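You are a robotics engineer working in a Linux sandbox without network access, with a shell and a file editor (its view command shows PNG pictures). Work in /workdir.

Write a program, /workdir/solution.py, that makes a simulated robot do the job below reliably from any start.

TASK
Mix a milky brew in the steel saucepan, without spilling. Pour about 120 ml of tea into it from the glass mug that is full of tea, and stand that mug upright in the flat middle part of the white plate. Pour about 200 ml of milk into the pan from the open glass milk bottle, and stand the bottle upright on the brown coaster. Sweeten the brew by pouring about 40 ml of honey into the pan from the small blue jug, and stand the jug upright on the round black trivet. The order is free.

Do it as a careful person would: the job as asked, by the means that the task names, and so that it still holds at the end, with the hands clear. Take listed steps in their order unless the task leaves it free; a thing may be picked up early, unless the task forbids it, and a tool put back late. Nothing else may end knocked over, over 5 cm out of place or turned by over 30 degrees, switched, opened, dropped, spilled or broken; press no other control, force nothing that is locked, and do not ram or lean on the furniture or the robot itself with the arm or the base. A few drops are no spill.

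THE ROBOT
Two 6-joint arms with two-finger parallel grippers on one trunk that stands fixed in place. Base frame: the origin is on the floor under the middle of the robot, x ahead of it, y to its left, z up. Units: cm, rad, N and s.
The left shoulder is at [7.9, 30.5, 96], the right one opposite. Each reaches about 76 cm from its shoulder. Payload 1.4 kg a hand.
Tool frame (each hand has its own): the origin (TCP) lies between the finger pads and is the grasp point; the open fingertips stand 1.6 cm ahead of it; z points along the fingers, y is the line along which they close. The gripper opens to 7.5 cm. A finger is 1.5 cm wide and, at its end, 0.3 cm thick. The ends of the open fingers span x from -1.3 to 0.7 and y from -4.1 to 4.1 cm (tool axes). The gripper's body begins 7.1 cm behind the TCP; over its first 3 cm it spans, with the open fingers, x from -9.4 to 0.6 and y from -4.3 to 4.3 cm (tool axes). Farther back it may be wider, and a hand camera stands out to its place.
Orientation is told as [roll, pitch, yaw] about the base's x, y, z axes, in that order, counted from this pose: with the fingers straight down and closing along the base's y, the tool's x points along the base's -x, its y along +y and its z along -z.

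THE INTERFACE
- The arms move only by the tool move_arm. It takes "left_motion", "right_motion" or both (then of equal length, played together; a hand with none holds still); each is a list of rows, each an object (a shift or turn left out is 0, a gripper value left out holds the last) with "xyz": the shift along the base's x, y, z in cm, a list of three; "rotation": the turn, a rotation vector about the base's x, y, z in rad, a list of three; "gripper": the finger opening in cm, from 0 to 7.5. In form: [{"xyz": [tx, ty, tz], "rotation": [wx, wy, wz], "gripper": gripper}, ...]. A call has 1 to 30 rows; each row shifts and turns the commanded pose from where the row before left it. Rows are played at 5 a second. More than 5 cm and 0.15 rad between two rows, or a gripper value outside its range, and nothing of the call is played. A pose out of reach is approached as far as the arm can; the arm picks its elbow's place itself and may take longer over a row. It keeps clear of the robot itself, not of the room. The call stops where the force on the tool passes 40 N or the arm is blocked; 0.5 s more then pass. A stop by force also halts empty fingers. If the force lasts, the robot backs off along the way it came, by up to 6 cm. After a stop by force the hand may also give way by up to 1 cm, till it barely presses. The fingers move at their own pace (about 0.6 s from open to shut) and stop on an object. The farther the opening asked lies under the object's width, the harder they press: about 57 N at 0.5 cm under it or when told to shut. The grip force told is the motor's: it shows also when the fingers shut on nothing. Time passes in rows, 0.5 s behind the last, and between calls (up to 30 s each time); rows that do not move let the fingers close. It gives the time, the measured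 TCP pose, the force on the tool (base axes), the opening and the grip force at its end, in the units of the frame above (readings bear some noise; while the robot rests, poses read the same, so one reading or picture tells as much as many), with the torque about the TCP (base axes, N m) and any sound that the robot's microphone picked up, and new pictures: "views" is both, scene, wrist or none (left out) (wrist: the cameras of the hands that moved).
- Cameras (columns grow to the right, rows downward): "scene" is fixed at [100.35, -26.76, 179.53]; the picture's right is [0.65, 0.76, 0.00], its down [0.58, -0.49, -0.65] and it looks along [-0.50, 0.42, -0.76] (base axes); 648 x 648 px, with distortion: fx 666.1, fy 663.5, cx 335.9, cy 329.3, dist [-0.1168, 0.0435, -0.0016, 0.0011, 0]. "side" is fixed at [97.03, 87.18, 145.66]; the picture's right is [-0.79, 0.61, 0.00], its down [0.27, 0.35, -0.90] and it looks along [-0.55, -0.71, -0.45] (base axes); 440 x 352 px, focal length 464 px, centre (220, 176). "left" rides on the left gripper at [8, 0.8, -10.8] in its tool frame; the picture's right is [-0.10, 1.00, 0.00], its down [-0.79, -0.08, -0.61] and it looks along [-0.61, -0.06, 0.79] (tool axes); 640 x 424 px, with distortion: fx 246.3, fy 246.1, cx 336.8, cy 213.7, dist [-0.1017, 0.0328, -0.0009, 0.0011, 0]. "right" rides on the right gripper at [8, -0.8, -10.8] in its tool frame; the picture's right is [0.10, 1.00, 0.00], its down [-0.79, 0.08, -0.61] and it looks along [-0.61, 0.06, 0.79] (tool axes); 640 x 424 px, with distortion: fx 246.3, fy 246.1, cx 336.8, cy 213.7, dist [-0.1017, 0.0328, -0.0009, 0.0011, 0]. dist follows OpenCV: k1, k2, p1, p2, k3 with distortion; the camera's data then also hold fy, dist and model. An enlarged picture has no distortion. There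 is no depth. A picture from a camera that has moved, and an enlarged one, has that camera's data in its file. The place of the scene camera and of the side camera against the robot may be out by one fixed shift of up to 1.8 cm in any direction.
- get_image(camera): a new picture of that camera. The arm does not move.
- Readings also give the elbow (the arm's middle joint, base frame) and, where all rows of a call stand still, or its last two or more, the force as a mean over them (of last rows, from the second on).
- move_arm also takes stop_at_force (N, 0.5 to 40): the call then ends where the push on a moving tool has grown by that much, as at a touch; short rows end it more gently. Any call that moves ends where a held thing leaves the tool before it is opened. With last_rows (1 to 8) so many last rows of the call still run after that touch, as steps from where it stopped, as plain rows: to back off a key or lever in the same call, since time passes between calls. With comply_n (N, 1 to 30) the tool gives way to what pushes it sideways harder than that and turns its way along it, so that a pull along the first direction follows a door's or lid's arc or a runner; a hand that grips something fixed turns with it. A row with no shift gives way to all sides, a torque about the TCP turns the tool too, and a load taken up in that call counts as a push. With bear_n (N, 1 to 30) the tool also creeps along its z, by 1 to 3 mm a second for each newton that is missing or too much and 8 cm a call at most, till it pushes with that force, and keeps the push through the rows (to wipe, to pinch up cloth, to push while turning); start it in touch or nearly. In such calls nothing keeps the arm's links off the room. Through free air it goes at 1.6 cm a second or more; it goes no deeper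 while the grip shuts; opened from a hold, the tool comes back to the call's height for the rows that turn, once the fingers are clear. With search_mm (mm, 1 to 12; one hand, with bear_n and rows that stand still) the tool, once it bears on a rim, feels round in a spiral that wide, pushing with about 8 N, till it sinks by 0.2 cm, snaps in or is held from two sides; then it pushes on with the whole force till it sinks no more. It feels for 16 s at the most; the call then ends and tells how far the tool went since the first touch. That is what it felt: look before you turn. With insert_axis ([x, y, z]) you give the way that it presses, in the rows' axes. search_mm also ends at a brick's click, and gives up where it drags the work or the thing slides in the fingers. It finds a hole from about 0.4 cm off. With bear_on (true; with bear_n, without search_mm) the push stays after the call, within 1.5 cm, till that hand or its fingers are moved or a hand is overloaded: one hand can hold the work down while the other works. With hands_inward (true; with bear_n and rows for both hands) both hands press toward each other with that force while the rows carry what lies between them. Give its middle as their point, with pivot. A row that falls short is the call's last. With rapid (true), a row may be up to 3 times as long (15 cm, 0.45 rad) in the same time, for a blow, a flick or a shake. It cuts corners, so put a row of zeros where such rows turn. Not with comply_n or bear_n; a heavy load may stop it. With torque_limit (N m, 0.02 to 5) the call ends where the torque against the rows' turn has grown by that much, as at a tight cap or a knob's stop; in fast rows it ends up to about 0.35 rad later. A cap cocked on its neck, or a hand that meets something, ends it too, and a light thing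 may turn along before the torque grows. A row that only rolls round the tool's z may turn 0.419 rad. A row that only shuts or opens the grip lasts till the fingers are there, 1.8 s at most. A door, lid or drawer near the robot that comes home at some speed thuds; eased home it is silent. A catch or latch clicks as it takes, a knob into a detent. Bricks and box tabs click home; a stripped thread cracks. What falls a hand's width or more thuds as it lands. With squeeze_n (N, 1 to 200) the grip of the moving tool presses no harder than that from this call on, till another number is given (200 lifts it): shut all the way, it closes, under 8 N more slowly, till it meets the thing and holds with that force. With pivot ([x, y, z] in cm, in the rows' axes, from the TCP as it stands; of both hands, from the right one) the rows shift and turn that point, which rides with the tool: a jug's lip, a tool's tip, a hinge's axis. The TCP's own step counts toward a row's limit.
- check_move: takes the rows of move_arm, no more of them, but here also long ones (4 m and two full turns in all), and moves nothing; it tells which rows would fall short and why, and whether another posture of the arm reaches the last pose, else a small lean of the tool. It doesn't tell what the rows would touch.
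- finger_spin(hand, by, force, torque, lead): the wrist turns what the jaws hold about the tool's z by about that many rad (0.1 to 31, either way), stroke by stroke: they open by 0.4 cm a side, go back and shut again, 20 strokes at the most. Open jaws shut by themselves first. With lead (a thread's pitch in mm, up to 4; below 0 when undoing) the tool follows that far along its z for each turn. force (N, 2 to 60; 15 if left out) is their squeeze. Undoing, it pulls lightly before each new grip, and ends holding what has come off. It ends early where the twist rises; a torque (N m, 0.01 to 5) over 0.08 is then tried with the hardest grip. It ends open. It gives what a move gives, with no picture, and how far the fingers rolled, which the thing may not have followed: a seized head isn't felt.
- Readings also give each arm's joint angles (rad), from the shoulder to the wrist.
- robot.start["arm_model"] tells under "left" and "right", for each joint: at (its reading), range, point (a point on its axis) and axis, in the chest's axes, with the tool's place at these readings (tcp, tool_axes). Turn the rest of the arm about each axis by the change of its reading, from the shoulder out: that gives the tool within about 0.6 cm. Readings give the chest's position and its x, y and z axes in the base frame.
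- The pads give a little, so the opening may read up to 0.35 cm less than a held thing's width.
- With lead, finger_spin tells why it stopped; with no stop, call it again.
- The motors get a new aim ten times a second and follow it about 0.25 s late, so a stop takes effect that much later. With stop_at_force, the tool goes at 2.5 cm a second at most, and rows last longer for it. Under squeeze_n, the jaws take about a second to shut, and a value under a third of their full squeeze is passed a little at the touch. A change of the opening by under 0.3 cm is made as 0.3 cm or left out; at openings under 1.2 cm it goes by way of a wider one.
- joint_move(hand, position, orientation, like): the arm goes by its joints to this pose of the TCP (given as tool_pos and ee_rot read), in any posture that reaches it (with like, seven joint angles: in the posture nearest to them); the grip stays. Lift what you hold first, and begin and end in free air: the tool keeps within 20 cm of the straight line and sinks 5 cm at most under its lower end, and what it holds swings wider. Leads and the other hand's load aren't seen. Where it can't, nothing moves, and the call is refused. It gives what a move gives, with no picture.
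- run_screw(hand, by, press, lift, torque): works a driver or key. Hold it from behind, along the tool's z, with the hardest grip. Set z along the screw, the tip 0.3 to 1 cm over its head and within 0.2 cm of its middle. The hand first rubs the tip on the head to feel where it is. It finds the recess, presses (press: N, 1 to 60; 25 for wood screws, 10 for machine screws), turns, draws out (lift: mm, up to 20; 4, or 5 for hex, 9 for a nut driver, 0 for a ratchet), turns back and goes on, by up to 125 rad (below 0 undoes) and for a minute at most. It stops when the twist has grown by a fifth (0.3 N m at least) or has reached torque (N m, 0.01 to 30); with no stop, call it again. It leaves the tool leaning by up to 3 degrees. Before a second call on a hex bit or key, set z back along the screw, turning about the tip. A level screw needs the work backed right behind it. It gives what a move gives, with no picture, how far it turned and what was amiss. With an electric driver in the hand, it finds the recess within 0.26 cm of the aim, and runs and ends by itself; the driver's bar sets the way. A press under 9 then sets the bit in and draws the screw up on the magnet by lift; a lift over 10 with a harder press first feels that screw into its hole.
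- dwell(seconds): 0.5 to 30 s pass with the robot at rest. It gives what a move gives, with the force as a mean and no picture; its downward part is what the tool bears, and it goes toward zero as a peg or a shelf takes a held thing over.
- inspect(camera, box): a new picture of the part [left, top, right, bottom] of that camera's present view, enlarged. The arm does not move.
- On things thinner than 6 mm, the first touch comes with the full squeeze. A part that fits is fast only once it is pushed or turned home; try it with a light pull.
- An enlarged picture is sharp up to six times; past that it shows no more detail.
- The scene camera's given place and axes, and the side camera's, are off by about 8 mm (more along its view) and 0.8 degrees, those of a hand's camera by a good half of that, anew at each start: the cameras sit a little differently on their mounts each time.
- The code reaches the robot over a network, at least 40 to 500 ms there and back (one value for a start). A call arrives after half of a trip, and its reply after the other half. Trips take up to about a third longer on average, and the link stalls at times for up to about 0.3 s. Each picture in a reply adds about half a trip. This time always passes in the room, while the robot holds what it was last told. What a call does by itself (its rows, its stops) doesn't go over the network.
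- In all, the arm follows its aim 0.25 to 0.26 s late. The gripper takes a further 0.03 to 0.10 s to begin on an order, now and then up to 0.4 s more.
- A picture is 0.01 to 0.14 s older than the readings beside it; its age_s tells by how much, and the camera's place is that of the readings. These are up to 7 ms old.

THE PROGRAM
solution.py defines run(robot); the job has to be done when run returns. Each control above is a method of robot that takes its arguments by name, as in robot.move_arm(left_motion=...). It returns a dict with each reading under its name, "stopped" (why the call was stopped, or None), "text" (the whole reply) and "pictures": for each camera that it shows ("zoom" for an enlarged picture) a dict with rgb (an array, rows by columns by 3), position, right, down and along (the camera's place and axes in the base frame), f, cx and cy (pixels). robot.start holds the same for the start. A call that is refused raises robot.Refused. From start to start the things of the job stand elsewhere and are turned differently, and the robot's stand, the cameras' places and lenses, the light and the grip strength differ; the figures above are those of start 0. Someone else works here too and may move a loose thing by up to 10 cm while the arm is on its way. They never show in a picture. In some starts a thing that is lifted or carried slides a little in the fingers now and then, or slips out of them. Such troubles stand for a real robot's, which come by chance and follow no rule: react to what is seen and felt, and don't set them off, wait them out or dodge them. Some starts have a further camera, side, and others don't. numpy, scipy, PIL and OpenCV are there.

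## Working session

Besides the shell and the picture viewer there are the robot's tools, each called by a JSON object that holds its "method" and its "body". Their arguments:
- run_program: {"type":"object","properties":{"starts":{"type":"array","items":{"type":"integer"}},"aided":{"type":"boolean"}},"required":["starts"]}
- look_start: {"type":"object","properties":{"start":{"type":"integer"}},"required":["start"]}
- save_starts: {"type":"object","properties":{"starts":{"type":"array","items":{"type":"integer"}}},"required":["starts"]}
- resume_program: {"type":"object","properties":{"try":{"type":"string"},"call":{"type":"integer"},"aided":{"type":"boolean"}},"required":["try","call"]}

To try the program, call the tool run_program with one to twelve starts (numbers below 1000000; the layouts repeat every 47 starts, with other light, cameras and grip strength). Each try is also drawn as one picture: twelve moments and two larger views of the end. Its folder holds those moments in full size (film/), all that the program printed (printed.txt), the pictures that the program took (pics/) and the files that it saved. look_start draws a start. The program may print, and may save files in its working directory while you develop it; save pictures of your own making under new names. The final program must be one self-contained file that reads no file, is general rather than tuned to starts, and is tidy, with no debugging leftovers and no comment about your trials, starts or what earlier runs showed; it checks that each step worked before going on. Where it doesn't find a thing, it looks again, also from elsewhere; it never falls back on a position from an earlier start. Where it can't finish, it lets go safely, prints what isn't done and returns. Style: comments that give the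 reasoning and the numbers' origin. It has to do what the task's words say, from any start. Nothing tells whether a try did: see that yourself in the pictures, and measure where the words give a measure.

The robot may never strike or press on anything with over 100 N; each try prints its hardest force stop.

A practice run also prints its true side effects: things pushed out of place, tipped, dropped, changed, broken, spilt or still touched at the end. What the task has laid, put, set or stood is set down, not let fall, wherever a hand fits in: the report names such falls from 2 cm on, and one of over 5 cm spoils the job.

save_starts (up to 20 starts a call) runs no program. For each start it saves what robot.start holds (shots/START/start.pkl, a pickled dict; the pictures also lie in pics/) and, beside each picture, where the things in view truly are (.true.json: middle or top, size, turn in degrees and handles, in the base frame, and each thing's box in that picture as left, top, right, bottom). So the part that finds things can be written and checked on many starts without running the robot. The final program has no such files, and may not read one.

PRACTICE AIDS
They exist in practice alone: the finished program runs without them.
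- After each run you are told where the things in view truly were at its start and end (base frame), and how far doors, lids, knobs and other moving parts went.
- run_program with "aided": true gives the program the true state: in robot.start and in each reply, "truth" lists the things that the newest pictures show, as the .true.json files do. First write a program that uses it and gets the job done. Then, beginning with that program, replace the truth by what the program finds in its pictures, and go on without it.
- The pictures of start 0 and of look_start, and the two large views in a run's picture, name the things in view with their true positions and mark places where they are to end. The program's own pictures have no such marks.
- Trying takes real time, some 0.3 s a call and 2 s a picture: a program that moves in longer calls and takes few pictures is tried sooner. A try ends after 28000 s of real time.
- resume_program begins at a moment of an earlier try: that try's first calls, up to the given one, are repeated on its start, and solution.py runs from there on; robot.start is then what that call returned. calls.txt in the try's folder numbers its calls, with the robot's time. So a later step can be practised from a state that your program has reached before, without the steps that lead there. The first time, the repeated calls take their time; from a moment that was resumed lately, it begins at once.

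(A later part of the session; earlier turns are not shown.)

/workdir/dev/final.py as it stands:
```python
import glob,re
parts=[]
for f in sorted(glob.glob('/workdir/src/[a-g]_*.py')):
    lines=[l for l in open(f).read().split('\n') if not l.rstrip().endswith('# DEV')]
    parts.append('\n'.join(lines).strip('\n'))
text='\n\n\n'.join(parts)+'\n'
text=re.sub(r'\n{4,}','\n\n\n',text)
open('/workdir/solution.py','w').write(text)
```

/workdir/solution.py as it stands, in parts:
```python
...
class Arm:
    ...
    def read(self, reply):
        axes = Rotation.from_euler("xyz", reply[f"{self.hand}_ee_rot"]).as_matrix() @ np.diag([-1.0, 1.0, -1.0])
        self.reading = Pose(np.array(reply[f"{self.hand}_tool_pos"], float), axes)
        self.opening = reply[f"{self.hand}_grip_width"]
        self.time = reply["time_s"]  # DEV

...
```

{"method": "run_program", "body": {"starts": [222,109,113]}}

```text
start 222: the program ran to its end; ended at 49 s after 52 calls; force stops 0; side effects: none; picture: runs/038_start222/film.png
truly, at the start (base frame, cm): glass mug middle [51.1, 5.9, 96.1], turned -135.0 degrees; steel saucepan middle [57.0, 16.0, 96.2], turned -90.0 degrees; white plate top [43.4, -19.6, 90.8], turned 5.0 degrees; glass milk bottle middle [63.5, 43.4, 99.4], turned -170.0 degrees; coaster top [47.9, 44.3, 90.6], turned 1.0 degrees; milk jug middle [40.7, 27.3, 95.0], turned -85.0 degrees; trivet top [70.0, 2.0, 91.8], turned -90.0 degrees; teaspoon middle [45.0, -40.0, 90.7], turned 0.0 degrees; white plate middle [43.4, -19.6, 91.0], turned 5.0 degrees; coaster middle [47.9, 44.3, 90.3], turned 1.0 degrees; tea cupboard drawer middle [59.2, -37.5, 77.9], slid to 0.0 (shut 0.0, open 47.5); tea strainer middle [66.5, -25.0, 92.4],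 turned 82.0 degrees; ginger slice middle [68.2, -53.7, 91.7], turned -43.0 degrees
truly, at the end (base frame, cm): glass mug middle [51.1, 5.9, 96.1], turned -135.0 degrees; steel saucepan middle [57.0, 16.0, 96.2], turned -90.0 degrees; white plate top [43.4, -19.6, 90.8], turned 5.0 degrees; glass milk bottle middle [63.5, 43.4, 99.4], turned -170.0 degrees; coaster top [47.9, 44.3, 90.6], turned 1.0 degrees; milk jug middle [40.7, 27.3, 95.0], turned -85.0 degrees; trivet top [70.0, 2.0, 91.8], turned -90.0 degrees; teaspoon middle [45.0, -40.0, 90.7], turned 0.0 degrees; coaster middle [47.9, 44.3, 90.3], turned 1.0 degrees; white plate middle [43.4, -19.6, 91.0], turned 5.0 degrees
truly, parts that move: tea cupboard drawer slides from 0 (shut) to 475 (open) mm: 0 at the start, 0 to 0 on the way, 0 at the end
cross coaster [(array([ 86., -15.]), np.float64(-0.39)), (array([49., 46.]), np.float64(0.88))]; {'coaster': [49, 46], 'mug': [53, 7]} calls 52

start 109: the program ran to its end; ended at 62 s after 37 calls; force stops 0; side effects: none; picture: runs/038_start109/film.png
truly, at the start (base frame, cm): glass mug middle [51.1, 5.9, 96.1], turned -135.0 degrees; steel saucepan middle [57.0, 16.0, 96.2], turned -90.0 degrees; white plate top [48.5, -19.4, 90.8], turned -170.0 degrees; glass milk bottle middle [55.4, 48.2, 99.4], turned -153.0 degrees; coaster top [41.8, 58.0, 90.6], turned -170.0 degrees; milk jug middle [41.4, 15.3, 95.0], turned -110.0 degrees; trivet top [70.0, 2.0, 91.8], turned -90.0 degrees; teaspoon middle [45.0, -40.0, 90.7], turned 0.0 degrees; white plate middle [48.5, -19.4, 91.0], turned -170.0 degrees; coaster middle [41.8, 58.0, 90.3], turned -170.0 degrees; top drawer unit drawer middle [59.1, 25.0, 77.9], slid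 to 0.0 (shut 0.0, open 47.5); tea cupboard drawer middle [59.2, -37.5, 77.9], slid to 0.0 (shut 0.0, open 47.5); tea strainer middle [66.5, -25.0, 92.4], turned 82.0 degrees; second drawer unit drawer middle [59.1, 25.0, 63.5], slid to 0.0 (shut 0.0, open 47.5); ginger slice middle [69.8, -49.2, 91.7], turned -90.0 degrees; ginger slice middle [68.2, -53.7, 91.7], turned -43.0 degrees
truly, at the end (base frame, cm): glass mug middle [51.1, 5.9, 96.1], turned -135.0 degrees; steel saucepan middle [57.0, 16.0, 96.2], turned -90.0 degrees; white plate top [48.5, -19.4, 90.8], turned -170.0 degrees; glass milk bottle middle [55.4, 48.2, 99.4], turned -153.0 degrees; coaster top [41.8, 58.0, 90.6], turned -170.0 degrees; milk jug middle [41.4, 15.3, 95.0], turned -110.0 degrees; trivet top [70.0, 2.0, 91.8], turned -90.0 degrees; coaster middle [41.8, 58.0, 90.3], turned -170.0 degrees; teaspoon middle [45.0, -40.0, 90.7], turned 0.0 degrees
truly, parts that move: top drawer unit drawer slides from 0 (shut) to 475 (open) mm: 0 at the start, 0 to 0 on the way, 0 at the end; tea cupboard drawer slides from 0 (shut) to 475 (open) mm: 0 at the start, 0 to 0 on the way, 0 at the end; second drawer unit drawer slides from 0 (shut) to 475 (open) mm: 0 at the start, 0 to 0 on the way, 0 at the end
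cross coaster [(array([41., 58.]), np.float64(0.8))]; {'coaster': [41, 58], 'mug': [52, 7]} calls 37

start 113: the program ran to its end; ended at 54 s after 49 calls; force stops 0; side effects: none; picture: runs/038_start113/film.png
truly, at the start (base frame, cm): glass mug middle [51.1, 5.9, 96.1], turned -135.0 degrees; steel saucepan middle [57.0, 16.0, 96.2], turned -90.0 degrees; white plate top [43.4, -18.6, 90.8], turned -79.0 degrees; glass milk bottle middle [55.8, 42.4, 99.4], turned -108.0 degrees; coaster top [40.8, 47.9, 90.6], turned 93.0 degrees; milk jug middle [40.6, 21.3, 95.0], turned 69.0 degrees; trivet top [70.0, 2.0, 91.8], turned -90.0 degrees; teaspoon middle [45.0, -40.0, 90.7], turned 0.0 degrees; coaster middle [40.8, 47.9, 90.3], turned 93.0 degrees; white plate middle [43.4, -18.6, 91.0], turned -79.0 degrees; top drawer unit drawer middle [59.1, 25.0, 77.9], slid to 0.0 (shut 0.0, open 47.5); tea cupboard drawer middle [59.2, -37.5, 77.9], slid to 0.0 (shut 0.0, open 47.5); second drawer unit drawer middle [59.1, 25.0, 63.5], slid to 0.0 (shut 0.0, open 47.5); tea strainer middle [66.5, -25.0, 92.4], turned 82.0 degrees; ginger slice middle [68.2, -53.7, 91.7], turned -43.0 degrees; ginger slice middle [69.8, -49.2, 91.7], turned -90.0 degrees
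truly, at the end (base frame, cm): glass mug middle [51.1, 5.9, 96.1], turned -135.0 degrees; steel saucepan middle [57.0, 16.0, 96.2], turned -90.0 degrees; white plate top [43.4, -18.6, 90.8], turned -79.0 degrees; glass milk bottle middle [55.8, 42.4, 99.4], turned -108.0 degrees; coaster top [40.8, 47.9, 90.6], turned 93.0 degrees; milk jug middle [40.6, 21.3, 95.0], turned 69.0 degrees; trivet top [70.0, 2.0, 91.8], turned -90.0 degrees; coaster middle [40.8, 47.9, 90.3], turned 93.0 degrees; teaspoon middle [45.0, -40.0, 90.7], turned 0.0 degrees
truly, parts that move: top drawer unit drawer slides from 0 (shut) to 475 (open) mm: 0 at the start, 0 to 0 on the way, 0 at the end; tea cupboard drawer slides from 0 (shut) to 475 (open) mm: 0 at the start, 0 to 0 on the way, 0 at the end; second drawer unit drawer slides from 0 (shut) to 475 (open) mm: 0 at the start, 0 to 0 on the way, 0 at the end
cross mug [(array([52.,  7.]), np.float64(1.63))]; {'coaster': [40, 48], 'mug': [52, 7]} calls 49
```

```bash
cd /workdir/dev; python3 final.py; awk 'length>130{print FILENAME": "FNR": "length}' ../solution.py; grep -n "DEV\|keep(\|say(" ../solution.py; python3 -m pyflakes ../solution.py 2>/dev/null; python3 -c "import ast;ast.parse(open('/workdir/solution.py').read())"; cp ../solution.py final_039.py; diff final_037.py final_039.py
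```

```text
1559a1560
>         self.doubtful = set()  # things that only one camera has found so far
1647a1649,1669
>                 self.doubtful.add(name)
> 
>     def support(self, name, pose):
>         """How much all cameras together speak for (above 0) or against the thing being at that pose."""
>         cameras = [camera for camera in self.fixed + list(SIDE) if shown(self.expected(camera, name), SHAPES[name], pose) > 0.4]
>         return sum(self.verify(camera, name, pose, 1.5, anew=True)[1] - (SURE - 0.15) for camera in cameras)
> 
>     def cross_check(self):
>         """From one side a glass's rim may pass for a mat, but not at the same place from another. So a
>         doubtful thing is sought by every camera, and the place with the best support stands."""
>         for name in sorted(self.doubtful):
>             places = [self.things[name]]
>             supports = [self.support(name, places[0])]
>             for camera in list(SIDE) + self.fixed:
>                 found = self.search(self.wide(camera), camera, name) if max(supports) < 0.5 else None
>                 if found is not None and all(np.linalg.norm(found.p - place.p) > 3 for place in places):
>                     places.append(found)
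>                     supports.append(self.support(name, found))
>             self.things[name] = places[np.argmax(supports)]
>             if max(supports) > 0.25:
>                 self.doubtful.discard(name)
1657a1680
>         self.doubtful -= set(seen)
1818a1842
>             eyes.cross_check()
1824c1848
<             if not eyes.missing():
---
>             if not eyes.missing() and not eyes.doubtful:
1826c1850
<         self.sought = set(eyes.missing())
---
>         self.sought, eyes.doubtful = set(eyes.missing()), set()
1924,1926c1948,1950
<         """Mends the arm's reading under its load. The room behind a glass vessel tells the hand's lean.
<         Each fixed camera tells the vessel's place across its line of sight, to 0.4 cm; the reading
<         itself is good to 2 cm, and to 0.6 cm in height."""
---
>         """Mends the arm's reading under its load, and tells whether its lean is now known. That comes from
>         the room behind a glass vessel. Each fixed camera tells the vessel's place across its line of
>         sight, to 0.4 cm; the reading itself is good to 2 cm, and to 0.6 cm in height."""
1943a1968
>         return twist is not None
1958c1983
<         self.sight_load(arm)
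---
>         lean_known = self.sight_load(arm)
1960c1985,1988
<             (self.pour_by_level if SHAPES[name].glass else self.pour_honey)(arm, pour)
---
>             if SHAPES[name].glass:
>                 self.pour_by_level(arm, pour, lean_known)
>             else:
>                 self.pour_honey(arm, pour)
2001c2029
<     def pour_by_level(self, arm, pour):
---
>     def pour_by_level(self, arm, pour, lean_known):
2004c2032,2033
<         much is lacking only 60 % of it is poured, and the level after that tells how far off the tilt is."""
---
>         much is lacking only 60 % of it is poured, and the level after that tells how far off the tilt is.
>         A hand whose lean isn't known may be 10 degrees off, so it begins with only a quarter."""
2009a2039
>         share, leeway = (0.6, 6 * DEG) if lean_known else (0.25, 10 * DEG)
2012c2042
<         for _ in range(5):
---
>         for _ in range(8):
2016c2046
<             expected = held - 0.6 * (held - goal) if held - goal > 0.55 * job.millilitres else goal
---
>             expected = held - share * (held - goal) if held - goal > 0.55 * job.millilitres else goal
2029c2059
<             bias = np.clip(bias, usual - 6 * DEG, usual + 6 * DEG)  # the hand is no farther off than that
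---
>             share, bias = 0.6, np.clip(bias, usual - leeway, usual + leeway)
```

{"method": "run_program", "body": {"starts": [400,405,410,415,420,425,430,435,440,445]}}

```text
start 400: the program ran to its end; ended at 701 s after 426 calls; force stops 0; side effects: none; picture: runs/039_start400/film.png
truly, at the start (base frame, cm): glass mug middle [51.1, 0.9, 96.1], turned -135.0 degrees; steel saucepan middle [57.0, 11.0, 96.2], turned -90.0 degrees; white plate top [44.9, -24.4, 90.8], turned 119.0 degrees; glass milk bottle middle [55.7, 38.5, 99.4], turned 114.0 degrees; coaster top [43.2, 45.5, 90.6], turned -13.0 degrees; milk jug middle [39.3, 20.9, 95.0], turned 92.0 degrees; trivet top [70.0, -3.0, 91.8], turned -90.0 degrees; white plate middle [44.9, -24.4, 91.0], turned 119.0 degrees; coaster middle [43.2, 45.5, 90.3], turned -13.0 degrees; teaspoon middle [45.0, -45.0, 90.7], turned 0.0 degrees; tea cupboard drawer middle [59.2, -42.5, 77.9], slid to 0.0 (shut 0.0, open 47.5); top drawer unit drawer middle [59.1, 20.0, 77.9], slid to 0.0 (shut 0.0, open 47.5); tea strainer middle [66.5, -30.0, 92.4], turned 82.0 degrees; second drawer unit drawer middle [59.1, 20.0, 63.5], slid to 0.0 (shut 0.0, open 47.5)
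truly, at the end (base frame, cm): glass mug middle [45.3, -25.4, 96.9], turned -98.0 degrees; steel saucepan middle [57.6, 10.9, 96.2], turned -87.0 degrees; white plate top [44.9, -24.4, 90.8], turned 119.0 degrees; glass milk bottle middle [43.9, 45.3, 100.0], turned 134.0 degrees; coaster top [43.5, 45.6, 90.6], turned -13.0 degrees; milk jug middle [71.7, -2.6, 96.8], turned 12.0 degrees; trivet top [70.0, -3.0, 91.8], turned -90.0 degrees; coaster middle [43.5, 45.6, 90.3], turned -13.0 degrees; teaspoon middle [45.0, -45.0, 90.7], turned 0.0 degrees; white plate middle [44.9, -24.4, 91.0], turned 119.0 degrees
truly, parts that move: tea cupboard drawer slides from 0 (shut) to 475 (open) mm: 0 at the start, 0 to 0 on the way, 0 at the end; top drawer unit drawer slides from 0 (shut) to 475 (open) mm: 0 at the start, 0 to 0 on the way, 0 at the end; second drawer unit drawer slides from 0 (shut) to 475 (open) mm: 0 at the start, 0 to 0 on the way, 0 at the end; cooktop plus key slides from 0 (shut) to 2 (open) mm: -0 at the start, -0 to -0 on the way, -0 at the end; cooktop minus key slides from 0 (shut) to 2 (open) mm: -0 at the start, -0 to -0 on the way, -0 at the end; cooktop power key slides from 0 (shut) to 2 (open) mm: -0 at the start, -0 to -0 on the way, -0 at the end
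Poured about 44 ml of honey, of 40 asked.
Poured about 114 ml of tea, of 120 asked.
Poured about 209 ml of milk, of 200 asked.

start 405: the program ran to its end; ended at 626 s after 420 calls; force stops 0; side effects: none; picture: runs/039_start405/film.png
truly, at the start (base frame, cm): glass mug middle [51.1, -4.1, 96.1], turned -135.0 degrees; steel saucepan middle [57.0, 6.0, 96.2], turned -90.0 degrees; white plate top [43.2, -30.4, 90.8], turned -10.0 degrees; glass milk bottle middle [40.7, 30.7, 99.4], turned 42.0 degrees; coaster top [49.8, 46.7, 90.6], turned -179.0 degrees; milk jug middle [41.4, 5.3, 95.0], turned -110.0 degrees; trivet top [70.0, -8.0, 91.8], turned -90.0 degrees; teaspoon middle [45.0, -50.0, 90.7], turned 0.0 degrees; white plate middle [43.2, -30.4, 91.0], turned -10.0 degrees; coaster middle [49.8, 46.7, 90.3], turned -179.0 degrees; top drawer unit drawer middle [59.1, 15.0, 77.9], slid to 0.0 (shut 0.0, open 47.5); tea cupboard drawer middle [59.2, -47.5, 77.9], slid to 0.0 (shut 0.0, open 47.5)
truly, at the end (base frame, cm): glass mug middle [41.9, -30.7, 96.9], turned 169.0 degrees; steel saucepan middle [57.0, 6.0, 96.2], turned -90.0 degrees; white plate top [43.2, -30.4, 90.8], turned -10.0 degrees; glass milk bottle middle [50.0, 47.1, 100.0], turned 70.0 degrees; coaster top [49.9, 46.8, 90.6], turned -179.0 degrees; milk jug middle [71.7, -8.4, 96.8], turned 8.0 degrees; trivet top [70.0, -8.0, 91.8], turned -90.0 degrees; teaspoon middle [45.0, -50.0, 90.7], turned 0.0 degrees; white plate middle [43.2, -30.4, 91.0], turned -10.0 degrees; coaster middle [49.9, 46.8, 90.3], turned -179.0 degrees
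truly, parts that move: top drawer unit drawer slides from 0 (shut) to 475 (open) mm: 0 at the start, 0 to 0 on the way, 0 at the end; tea cupboard drawer slides from 0 (shut) to 475 (open) mm: 0 at the start, 0 to 0 on the way, 0 at the end; second drawer unit drawer slides from 0 (shut) to 475 (open) mm: 0 at the start, 0 to 0 on the way, 0 at the end; cooktop plus key slides from 0 (shut) to 2 (open) mm: -0 at the start, -0 to -0 on the way, -0 at the end; cooktop minus key slides from 0 (shut) to 2 (open) mm: -0 at the start, -0 to -0 on the way, -0 at the end; cooktop power key slides from 0 (shut) to 2 (open) mm: -0 at the start, -0 to -0 on the way, -0 at the end
Poured about 42 ml of honey, of 40 asked.
Poured about 120 ml of tea, of 120 asked.
Poured about 196 ml of milk, of 200 asked.

start 410: the program ran to its end; ended at 771 s after 430 calls; force stops 0; side effects: none; picture: runs/039_start410/film.png
truly, at the start (base frame, cm): glass mug middle [51.1, 5.9, 96.1], turned -135.0 degrees; steel saucepan middle [57.0, 16.0, 96.2], turned -90.0 degrees; white plate top [43.4, -19.6, 90.8], turned 5.0 degrees; glass milk bottle middle [63.5, 43.4, 99.4], turned -170.0 degrees; coaster top [47.9, 44.3, 90.6], turned 1.0 degrees; milk jug middle [40.7, 27.3, 95.0], turned -85.0 degrees; trivet top [70.0, 2.0, 91.8], turned -90.0 degrees; teaspoon middle [45.0, -40.0, 90.7], turned 0.0 degrees; white plate middle [43.4, -19.6, 91.0], turned 5.0 degrees; coaster middle [47.9, 44.3, 90.3], turned 1.0 degrees; tea cupboard drawer middle [59.2, -37.5, 77.9], slid to 0.0 (shut 0.0, open 47.5); tea strainer middle [66.5, -25.0, 92.4], turned 82.0 degrees; ginger slice middle [68.2, -53.7, 91.7], turned -43.0 degrees; ginger slice middle [69.8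, -49.2, 91.7], turned -90.0 degrees
truly, at the end (base frame, cm): glass mug middle [42.1, -19.0, 96.9], turned 144.0 degrees; steel saucepan middle [57.0, 16.0, 96.2], turned -90.0 degrees; white plate top [43.4, -19.6, 90.8], turned 5.0 degrees; glass milk bottle middle [47.9, 45.1, 100.0], turned -92.0 degrees; coaster top [48.3, 44.4, 90.6], turned 1.0 degrees; milk jug middle [70.4, 0.4, 96.8], turned 60.0 degrees; trivet top [70.0, 2.0, 91.8], turned -90.0 degrees; teaspoon middle [45.0, -40.0, 90.7], turned 0.0 degrees; coaster middle [48.3, 44.4, 90.3], turned 1.0 degrees; white plate middle [43.4, -19.6, 91.0], turned 5.0 degrees
truly, parts that move: tea cupboard drawer slides from 0 (shut) to 475 (open) mm: 0 at the start, 0 to 0 on the way, 0 at the end; top drawer unit drawer slides from 0 (shut) to 475 (open) mm: 0 at the start, 0 to 0 on the way, 0 at the end; second drawer unit drawer slides from 0 (shut) to 475 (open) mm: 0 at the start, 0 to 0 on the way, 0 at the end; cooktop plus key slides from 0 (shut) to 2 (open) mm: -0 at the start, -0 to -0 on the way, -0 at the end; cooktop minus key slides from 0 (shut) to 2 (open) mm: -0 at the start, -0 to -0 on the way, -0 at the end
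Poured about 39 ml of honey, of 40 asked.
Poured about 120 ml of tea, of 120 asked.
Trouble: the left hand doesn't see the bottle before it.
Poured about 218 ml of milk, of 200 asked.

start 415: the program ran to its end; ended at 632 s after 423 calls; force stops 0; side effects: none; picture: runs/039_start415/film.png
truly, at the start (base frame, cm): glass mug middle [46.1, -29.1, 96.1], turned -135.0 degrees; steel saucepan middle [52.0, -19.0, 96.2], turned -90.0 degrees; white plate top [39.4, -54.3, 90.8], turned 20.0 degrees; glass milk bottle middle [52.5, 9.3, 99.4], turned 168.0 degrees; coaster top [34.7, 20.6, 90.6], turned -166.0 degrees; milk jug middle [36.4, -19.7, 95.0], turned -110.0 degrees; trivet top [72.4, -24.9, 91.8], turned -178.0 degrees; coaster middle [34.7, 20.6, 90.3], turned -166.0 degrees; white plate middle [39.4, -54.3, 91.0], turned 20.0 degrees; cooktop plus key middle [62.8, 32.6, 95.8], slid to -0.0 (shut 0.0, open 0.2); teaspoon middle [40.0, -75.0, 90.7], turned 0.0 degrees; pan cupboard drawer middle [54.2, 52.5, 77.9], slid to 0.0 (shut 0.0, open 47.5); tea strainer middle [61.5, -60.0, 92.4], turned 82.0 degrees
truly, at the end (base frame, cm): glass mug middle [37.9, -54.4, 96.9], turned 163.0 degrees; steel saucepan middle [52.2, -19.1, 96.2], turned -89.0 degrees; white plate top [39.4, -54.3, 90.8], turned 20.0 degrees; glass milk bottle middle [35.4, 21.1, 100.0], turned -167.0 degrees; coaster top [34.9, 20.8, 90.6], turned -166.0 degrees; milk jug middle [76.0, -24.7, 96.8], turned -4.0 degrees; trivet top [72.4, -24.9, 91.8], turned -177.0 degrees; white plate middle [39.4, -54.3, 91.0], turned 20.0 degrees; coaster middle [34.9, 20.8, 90.3], turned -166.0 degrees; teaspoon middle [40.0, -75.0, 90.7], turned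 0.0 degrees
truly, parts that move: cooktop plus key slides from 0 (shut) to 2 (open) mm: -0 at the start, -0 to -0 on the way, -0 at the end; pan cupboard drawer slides from 0 (shut) to 475 (open) mm: 0 at the start, 0 to 0 on the way, 0 at the end; cooktop minus key slides from 0 (shut) to 2 (open) mm: -0 at the start, -0 to -0 on the way, -0 at the end; top drawer unit drawer slides from 0 (shut) to 475 (open) mm: 0 at the start, 0 to 0 on the way, 0 at the end; second drawer unit drawer slides from 0 (shut) to 475 (open) mm: 0 at the start, 0 to 0 on the way, 0 at the end; cooktop power key slides from 0 (shut) to 2 (open) mm: -0 at the start, -0 to -0 on the way, -0 at the end
Poured about 42 ml of honey, of 40 asked.
Poured about 120 ml of tea, of 120 asked.
Poured about 196 ml of milk, of 200 asked.

start 420: the program ran to its end; ended at 698 s after 351 calls; force stops 0; side effects: none; picture: runs/039_start420/film.png
truly, at the start (base frame, cm): glass mug middle [56.1, 5.9, 96.1], turned -135.0 degrees; steel saucepan middle [62.0, 16.0, 96.2], turned -90.0 degrees; white plate top [52.1, -16.4, 90.8], turned -9.0 degrees; glass milk bottle middle [59.5, 49.5, 99.4], turned -53.0 degrees; coaster top [46.9, 48.4, 90.6], turned -76.0 degrees; milk jug middle [44.1, 24.2, 95.0], turned -71.0 degrees; trivet top [75.0, 2.0, 91.8], turned -90.0 degrees; teaspoon middle [50.0, -40.0, 90.7], turned 0.0 degrees; white plate middle [52.1, -16.4, 91.0], turned -9.0 degrees; coaster middle [46.9, 48.4, 90.3], turned -76.0 degrees; top drawer unit drawer middle [64.1, 25.0, 77.9], slid to 0.0 (shut 0.0, open 47.5); tea cupboard drawer middle [64.2, -37.5, 77.9], slid to 0.0 (shut 0.0, open 47.5); tea strainer middle [71.5, -25.0, 92.4], turned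 82.0 degrees; second drawer unit drawer middle [64.1, 25.0, 63.5], slid to 0.0 (shut 0.0, open 47.5)
truly, at the end (base frame, cm): glass mug middle [51.0, -15.7, 96.9], turned 161.0 degrees; steel saucepan middle [62.0, 16.0, 96.2], turned -90.0 degrees; white plate top [52.1, -16.4, 90.8], turned -8.0 degrees; glass milk bottle middle [47.0, 48.7, 100.0], turned -41.0 degrees; coaster top [47.1, 48.5, 90.6], turned -76.0 degrees; milk jug middle [74.3, 1.0, 96.8], turned 36.0 degrees; trivet top [75.0, 2.0, 91.8], turned -90.0 degrees; coaster middle [47.1, 48.5, 90.3], turned -76.0 degrees; teaspoon middle [50.0, -40.0, 90.7], turned 0.0 degrees
truly, parts that move: top drawer unit drawer slides from 0 (shut) to 475 (open) mm: 0 at the start, 0 to 0 on the way, 0 at the end; tea cupboard drawer slides from 0 (shut) to 475 (open) mm: 0 at the start, 0 to 0 on the way, 0 at the end; second drawer unit drawer slides from 0 (shut) to 475 (open) mm: 0 at the start, 0 to 0 on the way, 0 at the end; cooktop plus key slides from 0 (shut) to 2 (open) mm: -0 at the start, -0 to -0 on the way, -0 at the end; cooktop minus key slides from 0 (shut) to 2 (open) mm: -0 at the start, -0 to -0 on the way, -0 at the end; cooktop power key slides from 0 (shut) to 2 (open) mm: -0 at the start, -0 to -0 on the way, -0 at the end
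Poured about 39 ml of honey, of 40 asked.
Trouble: stopped in row 12 (right hand): the arm was blocked; the commanded pose is now the measured one.
Poured about 119 ml of tea, of 120 asked.
Poured about 200 ml of milk, of 200 asked.

start 425: the program ran to its end; ended at 828 s after 464 calls; force stops 0; side effects: none; picture: runs/039_start425/film.png
truly, at the start (base frame, cm): glass mug middle [51.1, -4.1, 96.1], turned -135.0 degrees; steel saucepan middle [57.0, 6.0, 96.2], turned -90.0 degrees; white plate top [49.0, -21.0, 90.8], turned -90.0 degrees; glass milk bottle middle [65.6, 30.7, 99.4], turned 99.0 degrees; coaster top [42.4, 31.5, 90.6], turned 96.0 degrees; milk jug middle [40.2, 17.4, 95.0], turned 78.0 degrees; trivet top [70.0, -8.0, 91.8], turned -90.0 degrees; coaster middle [42.4, 31.5, 90.3], turned 96.0 degrees; white plate middle [49.0, -21.0, 91.0], turned -90.0 degrees; teaspoon middle [45.0, -50.0, 90.7], turned 0.0 degrees; top drawer unit drawer middle [59.1, 15.0, 77.9], slid to 0.0 (shut 0.0, open 47.5); tea cupboard drawer middle [59.2, -47.5, 77.9], slid to 0.0 (shut 0.0, open 47.5); tea strainer middle [66.5, -35.0, 92.4], turned 82.0 degrees; second drawer unit drawer middle [59.1, 15.0, 63.5], slid to 0.0 (shut 0.0, open 47.5)
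truly, at the end (base frame, cm): glass mug middle [49.0, -22.1, 96.9], turned -95.0 degrees; steel saucepan middle [57.2, 6.0, 96.2], turned -89.0 degrees; white plate top [49.0, -21.0, 90.8], turned -90.0 degrees; glass milk bottle middle [42.6, 31.5, 100.0], turned 121.0 degrees; coaster top [42.6, 31.5, 90.6], turned 95.0 degrees; milk jug middle [71.9, -7.5, 96.8], turned 22.0 degrees; trivet top [70.0, -8.0, 91.8], turned -90.0 degrees; coaster middle [42.6, 31.5, 90.3], turned 95.0 degrees; teaspoon middle [45.0, -50.0, 90.7], turned 0.0 degrees
truly, parts that move: top drawer unit drawer slides from 0 (shut) to 475 (open) mm: 0 at the start, 0 to 0 on the way, 0 at the end; tea cupboard drawer slides from 0 (shut) to 475 (open) mm: 0 at the start, 0 to 0 on the way, 0 at the end; second drawer unit drawer slides from 0 (shut) to 475 (open) mm: 0 at the start, 0 to 0 on the way, 0 at the end; cooktop plus key slides from 0 (shut) to 2 (open) mm: -0 at the start, -0 to -0 on the way, -0 at the end; cooktop minus key slides from 0 (shut) to 2 (open) mm: -0 at the start, -0 to -0 on the way, -0 at the end
Poured about 40 ml of honey, of 40 asked.
Poured about 119 ml of tea, of 120 asked.
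Poured about 207 ml of milk, of 200 asked.

start 430: the program ran to its end; ended at 686 s after 424 calls; force stops 0; side effects: none; picture: runs/039_start430/film.png
truly, at the start (base frame, cm): glass mug middle [51.1, -4.1, 96.1], turned -135.0 degrees; steel saucepan middle [57.0, 6.0, 96.2], turned -90.0 degrees; white plate top [46.7, -27.4, 90.8], turned 69.0 degrees; glass milk bottle middle [50.8, 46.6, 99.4], turned 129.0 degrees; coaster top [50.2, 33.4, 90.6], turned -13.0 degrees; milk jug middle [41.6, 12.8, 95.0], turned 80.0 degrees; trivet top [70.0, -8.0, 91.8], turned -90.0 degrees; white plate middle [46.7, -27.4, 91.0], turned 69.0 degrees; coaster middle [50.2, 33.4, 90.3], turned -13.0 degrees; teaspoon middle [45.0, -50.0, 90.7], turned 0.0 degrees; top drawer unit drawer middle [59.1, 15.0, 77.9], slid to 0.0 (shut 0.0, open 47.5); tea cupboard drawer middle [59.2, -47.5, 77.9], slid to 0.0 (shut 0.0, open 47.5); tea strainer middle [66.5, -35.0, 92.4], turned 82.0 degrees; second drawer unit drawer middle [59.1, 15.0, 63.5], slid to 0.0 (shut 0.0, open 47.5)
truly, at the end (base frame, cm): glass mug middle [46.6, -28.9, 96.9], turned -101.0 degrees; steel saucepan middle [57.2, 5.9, 96.2], turned -89.0 degrees; white plate top [46.7, -27.4, 90.8], turned 69.0 degrees; glass milk bottle middle [50.2, 33.6, 100.0], turned 171.0 degrees; coaster top [50.3, 33.4, 90.6], turned -13.0 degrees; milk jug middle [71.4, -6.9, 96.8], turned 40.0 degrees; trivet top [70.0, -8.0, 91.8], turned -90.0 degrees; teaspoon middle [45.0, -50.0, 90.7], turned 0.0 degrees; coaster middle [50.3, 33.4, 90.3], turned -13.0 degrees; white plate middle [46.7, -27.4, 91.0], turned 69.0 degrees
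truly, parts that move: top drawer unit drawer slides from 0 (shut) to 475 (open) mm: 0 at the start, 0 to 0 on the way, 0 at the end; tea cupboard drawer slides from 0 (shut) to 475 (open) mm: 0 at the start, 0 to 0 on the way, 0 at the end; second drawer unit drawer slides from 0 (shut) to 475 (open) mm: 0 at the start, 0 to 0 on the way, 0 at the end; cooktop plus key slides from 0 (shut) to 2 (open) mm: -0 at the start, -0 to -0 on the way, -0 at the end; cooktop minus key slides from 0 (shut) to 2 (open) mm: -0 at the start, -0 to -0 on the way, -0 at the end; pan cupboard drawer slides from 0 (shut) to 475 (open) mm: 0 at the start, 0 to 0 on the way, 0 at the end; cooktop power key slides from 0 (shut) to 2 (open) mm: -0 at the start, -0 to -0 on the way, -0 at the end
Poured about 40 ml of honey, of 40 asked.
Poured about 115 ml of tea, of 120 asked.
Poured about 207 ml of milk, of 200 asked.

start 435: the program ran to its end; ended at 596 s after 356 calls; force stops 0; side effects: none; picture: runs/039_start435/film.png
truly, at the start (base frame, cm): glass mug middle [56.1, 5.9, 96.1], turned -135.0 degrees; steel saucepan middle [62.0, 16.0, 96.2], turned -90.0 degrees; white plate top [54.0, -11.0, 90.8], turned -90.0 degrees; glass milk bottle middle [63.0, 46.7, 99.4], turned 179.0 degrees; coaster top [51.7, 49.6, 90.6], turned 19.0 degrees; milk jug middle [43.2, 19.7, 95.0], turned -90.0 degrees; trivet top [75.0, 2.0, 91.8], turned -90.0 degrees; teaspoon middle [50.0, -40.0, 90.7], turned 0.0 degrees; coaster middle [51.7, 49.6, 90.3], turned 19.0 degrees; white plate middle [54.0, -11.0, 91.0], turned -90.0 degrees; top drawer unit drawer middle [64.1, 25.0, 77.9], slid to 0.0 (shut 0.0, open 47.5); tea cupboard drawer middle [64.2,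 -37.5, 77.9], slid to 0.0 (shut 0.0, open 47.5); tea strainer middle [71.5, -25.0, 92.4], turned 82.0 degrees; second drawer unit drawer middle [64.1, 25.0, 63.5], slid to 0.0 (shut 0.0, open 47.5)
truly, at the end (base frame, cm): glass mug middle [53.0, -10.5, 96.9], turned 163.0 degrees; steel saucepan middle [62.0, 16.0, 96.2], turned -90.0 degrees; white plate top [54.0, -11.0, 90.8], turned -90.0 degrees; glass milk bottle middle [52.0, 49.4, 100.0], turned 120.0 degrees; coaster top [51.7, 49.6, 90.6], turned 18.0 degrees; milk jug middle [74.8, 1.4, 96.8], turned 51.0 degrees; trivet top [75.0, 2.0, 91.8], turned -90.0 degrees; coaster middle [51.7, 49.6, 90.3], turned 18.0 degrees; teaspoon middle [50.0, -40.0, 90.7], turned 0.0 degrees
truly, parts that move: top drawer unit drawer slides from 0 (shut) to 475 (open) mm: 0 at the start, 0 to 0 on the way, 0 at the end; tea cupboard drawer slides from 0 (shut) to 475 (open) mm: 0 at the start, 0 to 0 on the way, 0 at the end; second drawer unit drawer slides from 0 (shut) to 475 (open) mm: 0 at the start, 0 to 0 on the way, 0 at the end; cooktop plus key slides from 0 (shut) to 2 (open) mm: -0 at the start, -0 to -0 on the way, -0 at the end; cooktop minus key slides from 0 (shut) to 2 (open) mm: -0 at the start, -0 to -0 on the way, -0 at the end; cooktop power key slides from 0 (shut) to 2 (open) mm: -0 at the start, -0 to -0 on the way, -0 at the end
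Poured about 42 ml of honey, of 40 asked.
Poured about 116 ml of tea, of 120 asked.
Poured about 200 ml of milk, of 200 asked.

start 440: the program ran to its end; ended at 727 s after 446 calls; force stops 0; side effects: none; picture: runs/039_start440/film.png
truly, at the start (base frame, cm): glass mug middle [51.1, -24.1, 96.1], turned -135.0 degrees; steel saucepan middle [57.0, -14.0, 96.2], turned -90.0 degrees; white plate top [49.0, -41.0, 90.8], turned -90.0 degrees; glass milk bottle middle [65.7, 10.3, 99.4], turned 15.0 degrees; coaster top [39.2, 18.6, 90.6], turned -101.0 degrees; milk jug middle [40.5, -8.2, 95.0], turned -101.0 degrees; trivet top [70.0, -28.0, 91.8], turned -90.0 degrees; coaster middle [39.2, 18.6, 90.3], turned -101.0 degrees; white plate middle [49.0, -41.0, 91.0], turned -90.0 degrees; top drawer unit drawer middle [59.1, -5.0, 77.9], slid to 0.0 (shut 0.0, open 47.5); trivet middle [70.0, -28.0, 90.9], turned -90.0 degrees; pan cupboard drawer middle [59.2, 57.5, 77.9], slid to 0.0 (shut 0.0, open 47.5); tea strainer middle [66.5, -55.0, 92.4], turned 82.0 degrees; teaspoon middle [45.0, -70.0, 90.7], turned 0.0 degrees
truly, at the end (base frame, cm): glass mug middle [47.8, -41.3, 96.9], turned -170.0 degrees; steel saucepan middle [57.0, -14.0, 96.2], turned -90.0 degrees; white plate top [49.0, -41.0, 90.8], turned -90.0 degrees; glass milk bottle middle [38.9, 18.6, 100.0], turned 87.0 degrees; coaster top [39.3, 18.7, 90.6], turned -101.0 degrees; milk jug middle [71.9, -27.2, 96.8], turned 37.0 degrees; trivet top [70.0, -28.0, 91.8], turned -90.0 degrees; white plate middle [49.0, -41.0, 91.0], turned -90.0 degrees; coaster middle [39.3, 18.7, 90.3], turned -101.0 degrees; teaspoon middle [45.0, -70.0, 90.7],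 turned 0.0 degrees
truly, parts that move: top drawer unit drawer slides from 0 (shut) to 475 (open) mm: 0 at the start, 0 to 0 on the way, 0 at the end; pan cupboard drawer slides from 0 (shut) to 475 (open) mm: 0 at the start, 0 to 0 on the way, 0 at the end; cooktop plus key slides from 0 (shut) to 2 (open) mm: -0 at the start, -0 to -0 on the way, -0 at the end; cooktop minus key slides from 0 (shut) to 2 (open) mm: -0 at the start, -0 to -0 on the way, -0 at the end; second drawer unit drawer slides from 0 (shut) to 475 (open) mm: 0 at the start, 0 to 0 on the way, 0 at the end
Poured about 42 ml of honey, of 40 asked.
Poured about 117 ml of tea, of 120 asked.
Poured about 190 ml of milk, of 200 asked.

start 445: the program ran to its end; ended at 707 s after 414 calls; force stops 0; side effects: none; picture: runs/039_start445/film.png
truly, at the start (base frame, cm): glass mug middle [51.1, 5.9, 96.1], turned -135.0 degrees; steel saucepan middle [57.0, 16.0, 96.2], turned -90.0 degrees; white plate top [49.0, -11.0, 90.8], turned -90.0 degrees; glass milk bottle middle [53.1, 55.1, 99.4], turned -5.0 degrees; coaster top [41.0, 50.5, 90.6], turned 125.0 degrees; milk jug middle [41.4, 15.3, 95.0], turned -110.0 degrees; trivet top [70.0, 2.0, 91.8], turned -90.0 degrees; coaster middle [41.0, 50.5, 90.3], turned 125.0 degrees; white plate middle [49.0, -11.0, 91.0], turned -90.0 degrees; top drawer unit drawer middle [59.1, 25.0, 77.9], slid to 0.0 (shut 0.0, open 47.5); tea cupboard drawer middle [59.2, -37.5, 77.9], slid to 0.0 (shut 0.0, open 47.5); tea strainer middle [66.5, -25.0, 92.4], turned 82.0 degrees; second drawer unit drawer middle [59.1, 25.0, 63.5], slid to 0.0 (shut 0.0, open 47.5); ginger slice middle [69.8, -49.2, 91.7], turned -90.0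 degrees; ginger slice middle [68.2, -53.7, 91.7], turned -43.0 degrees
truly, at the end (base frame, cm): glass mug middle [47.8, -10.7, 96.9], turned 161.0 degrees; steel saucepan middle [57.0, 16.0, 96.2], turned -90.0 degrees; white plate top [49.0, -11.0, 90.8], turned -90.0 degrees; glass milk bottle middle [41.4, 50.6, 100.0], turned 56.0 degrees; coaster top [41.3, 50.8, 90.6], turned 124.0 degrees; milk jug middle [70.3, 0.8, 96.8], turned 12.0 degrees; coaster middle [41.3, 50.8, 90.3], turned 124.0 degrees; teaspoon middle [45.0, -40.0, 90.7], turned 0.0 degrees
truly, parts that move: top drawer unit drawer slides from 0 (shut) to 475 (open) mm: 0 at the start, 0 to 0 on the way, 0 at the end; tea cupboard drawer slides from 0 (shut) to 475 (open) mm: 0 at the start, 0 to 0 on the way, 0 at the end; second drawer unit drawer slides from 0 (shut) to 475 (open) mm: 0 at the start, 0 to 0 on the way, 0 at the end; cooktop plus key slides from 0 (shut) to 2 (open) mm: -0 at the start, -0 to -0 on the way, -0 at the end; cooktop minus key slides from 0 (shut) to 2 (open) mm: -0 at the start, -0 to -0 on the way, -0 at the end; cooktop power key slides from 0 (shut) to 2 (open) mm: -0 at the start, -0 to -0 on the way, -0 at the end
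Poured about 41 ml of honey, of 40 asked.
Poured about 118 ml of tea, of 120 asked.
Poured about 201 ml of milk, of 200 asked.
```

```bash
cd /workdir; cmp solution.py dev/final_039.py && echo same; ls runs/039_start410/film; cat dev/t76.py; cat dev/t66.py | head -40; tail -5 runs/039_start410/calls.txt
```

```text
same
00_0s.png
01_42s.png
02_110s.png
03_166s.png
04_273s.png
05_367s.png
06_441s.png
07_487s.png
08_567s.png
09_657s.png
10_740s.png
11_771s.png
from show import *
J=SHAPES['jug']
def level(v,p):
    p,s=fit(v,J,p,[.3]*3+[.005,.005,.05],.25)
    e=(v.eye-p.p)@p.R;zs=np.arange(1.0,6,.02);az=azimuth_of(e)+np.pi+span(50*DEG,4*DEG)
    r=np.interp(zs,*J.inside.T);P=heading(az)*r[:,None,None]+zs[:,None,None]*UP
    ok=np.ones(P.shape[:2],bool)
    for z,rr in((8,2.6),(10,2.7)):
        Q=P+(e-P)*((z-P[...,2:])/(e[2]-P[...,2:]));ok&=np.hypot(Q[...,0],Q[...,1])<rr-.12
    W=p.carry(P);st=(v.colour(W-.15*UP,1.5)-v.colour(W+.15*UP,1.5))[...,1]
    sc=(st*ok).sum(1)/(ok.sum(1)+4);b=sc.argmax()
    return (zs[b],float(J.volume(zs[b])),sc[b],W[b][ok[b]]) if sc[b]>.12 and ok[b].sum()>6 else None
if __name__=='__main__':
  items=[]
  for run in sorted(glob.glob('/workdir/runs/'+sys.argv[1]+'_start*')):
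    try: L,V=pickle.load(open(run+'/log.pkl','rb'))
    except Exception: continue
    txt=open(run+'/out.txt').read()
    calls=[d['call'] for d in V if d['tag']=='hold' and d['name']=='jug' and d['pose'][1][2,2]<.5]
    if not calls: continue
    res=[[],[]]
    for d in V:
        if d['tag']=='verify scene' and d['name']=='jug' and d['sure']>.7:
            v=view(d);r=level(v,Pose(*d['pose']))
            if r: res[d['call']>calls[0]].append((round(r[1]),r[3],v,d))
    if res[0] or res[1]: print(run[-12:],[r[0] for r in res[0]],[r[0] for r in res[1]],'poured',round(np.mean([r[0] for r in res[0]])-np.mean([r[0] for r in res[1]])) if res[0] and res[1] else '')
    if res[0] and res[1]:
        for vol,W,v,d in(res[0][0],res[1][-1]):
            p=Pose(*d['pose']);im=(255*(v.rgb[:,:,::-1]/255.)**.55).astype(np.uint8).copy();dots(im,v,W[::3],(0,0,255),1.5)
            c=v.project(p.carry(np.array([[0,0,9.0]])))[0];r=int(4.5*v.scale(p.p+[0,0,9]))
            items.append((f"{run[-8:]} {vol}",cv2.getRectSubPix(im,(2*r,2*r),tuple(map(float,c)))))
  sheet(items[:32],8,240)
from show import *
S=SHAPES['bottle'];items=[]
for run in sys.argv[1].split(','):
    L,V=logs(run)
    for j,d in enumerate([d for d in V if d['tag']=='gauge' and d['name']=='bottle']):
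        if j==0 and len(sys.argv)<3: continue
        v=view(d);pose=Pose(*d['pose']);lv=np.arange(1.5,12,.02);z=np.interp(d['volume'] or d['expected'],S.volume(lv),lv)
        az=azimuth_of((v.eye-pose.p)@pose.R)+np.array([-60,-57,57,60])*DEG
        im=v.rgb[:,:,::-1].copy();dots(im,v,pose.carry(heading(az)*(S.radius(z)-.22)+z*UP),(0,0,255),1.5)
        im=im[::-1,::-1];c=v.size-v.project(pose.carry(np.array([[0,0,6.5]])))[0]
        x,y=c.astype(int);im=im[max(y-130,0):y+130,max(x-110,0):x+110]
        items.append((f"{run[9:]}/{j} {d['volume'] and round(d['volume'])}",cv2.resize(im,None,fx=2,fy=2,interpolation=cv2.INTER_CUBIC)))
sheet(items,6,320)
426 764.4 s move_arm
427 768.8 s move_arm
428 769.1 s inspect
429 770.3 s get_image
430 770.8 s inspect
```

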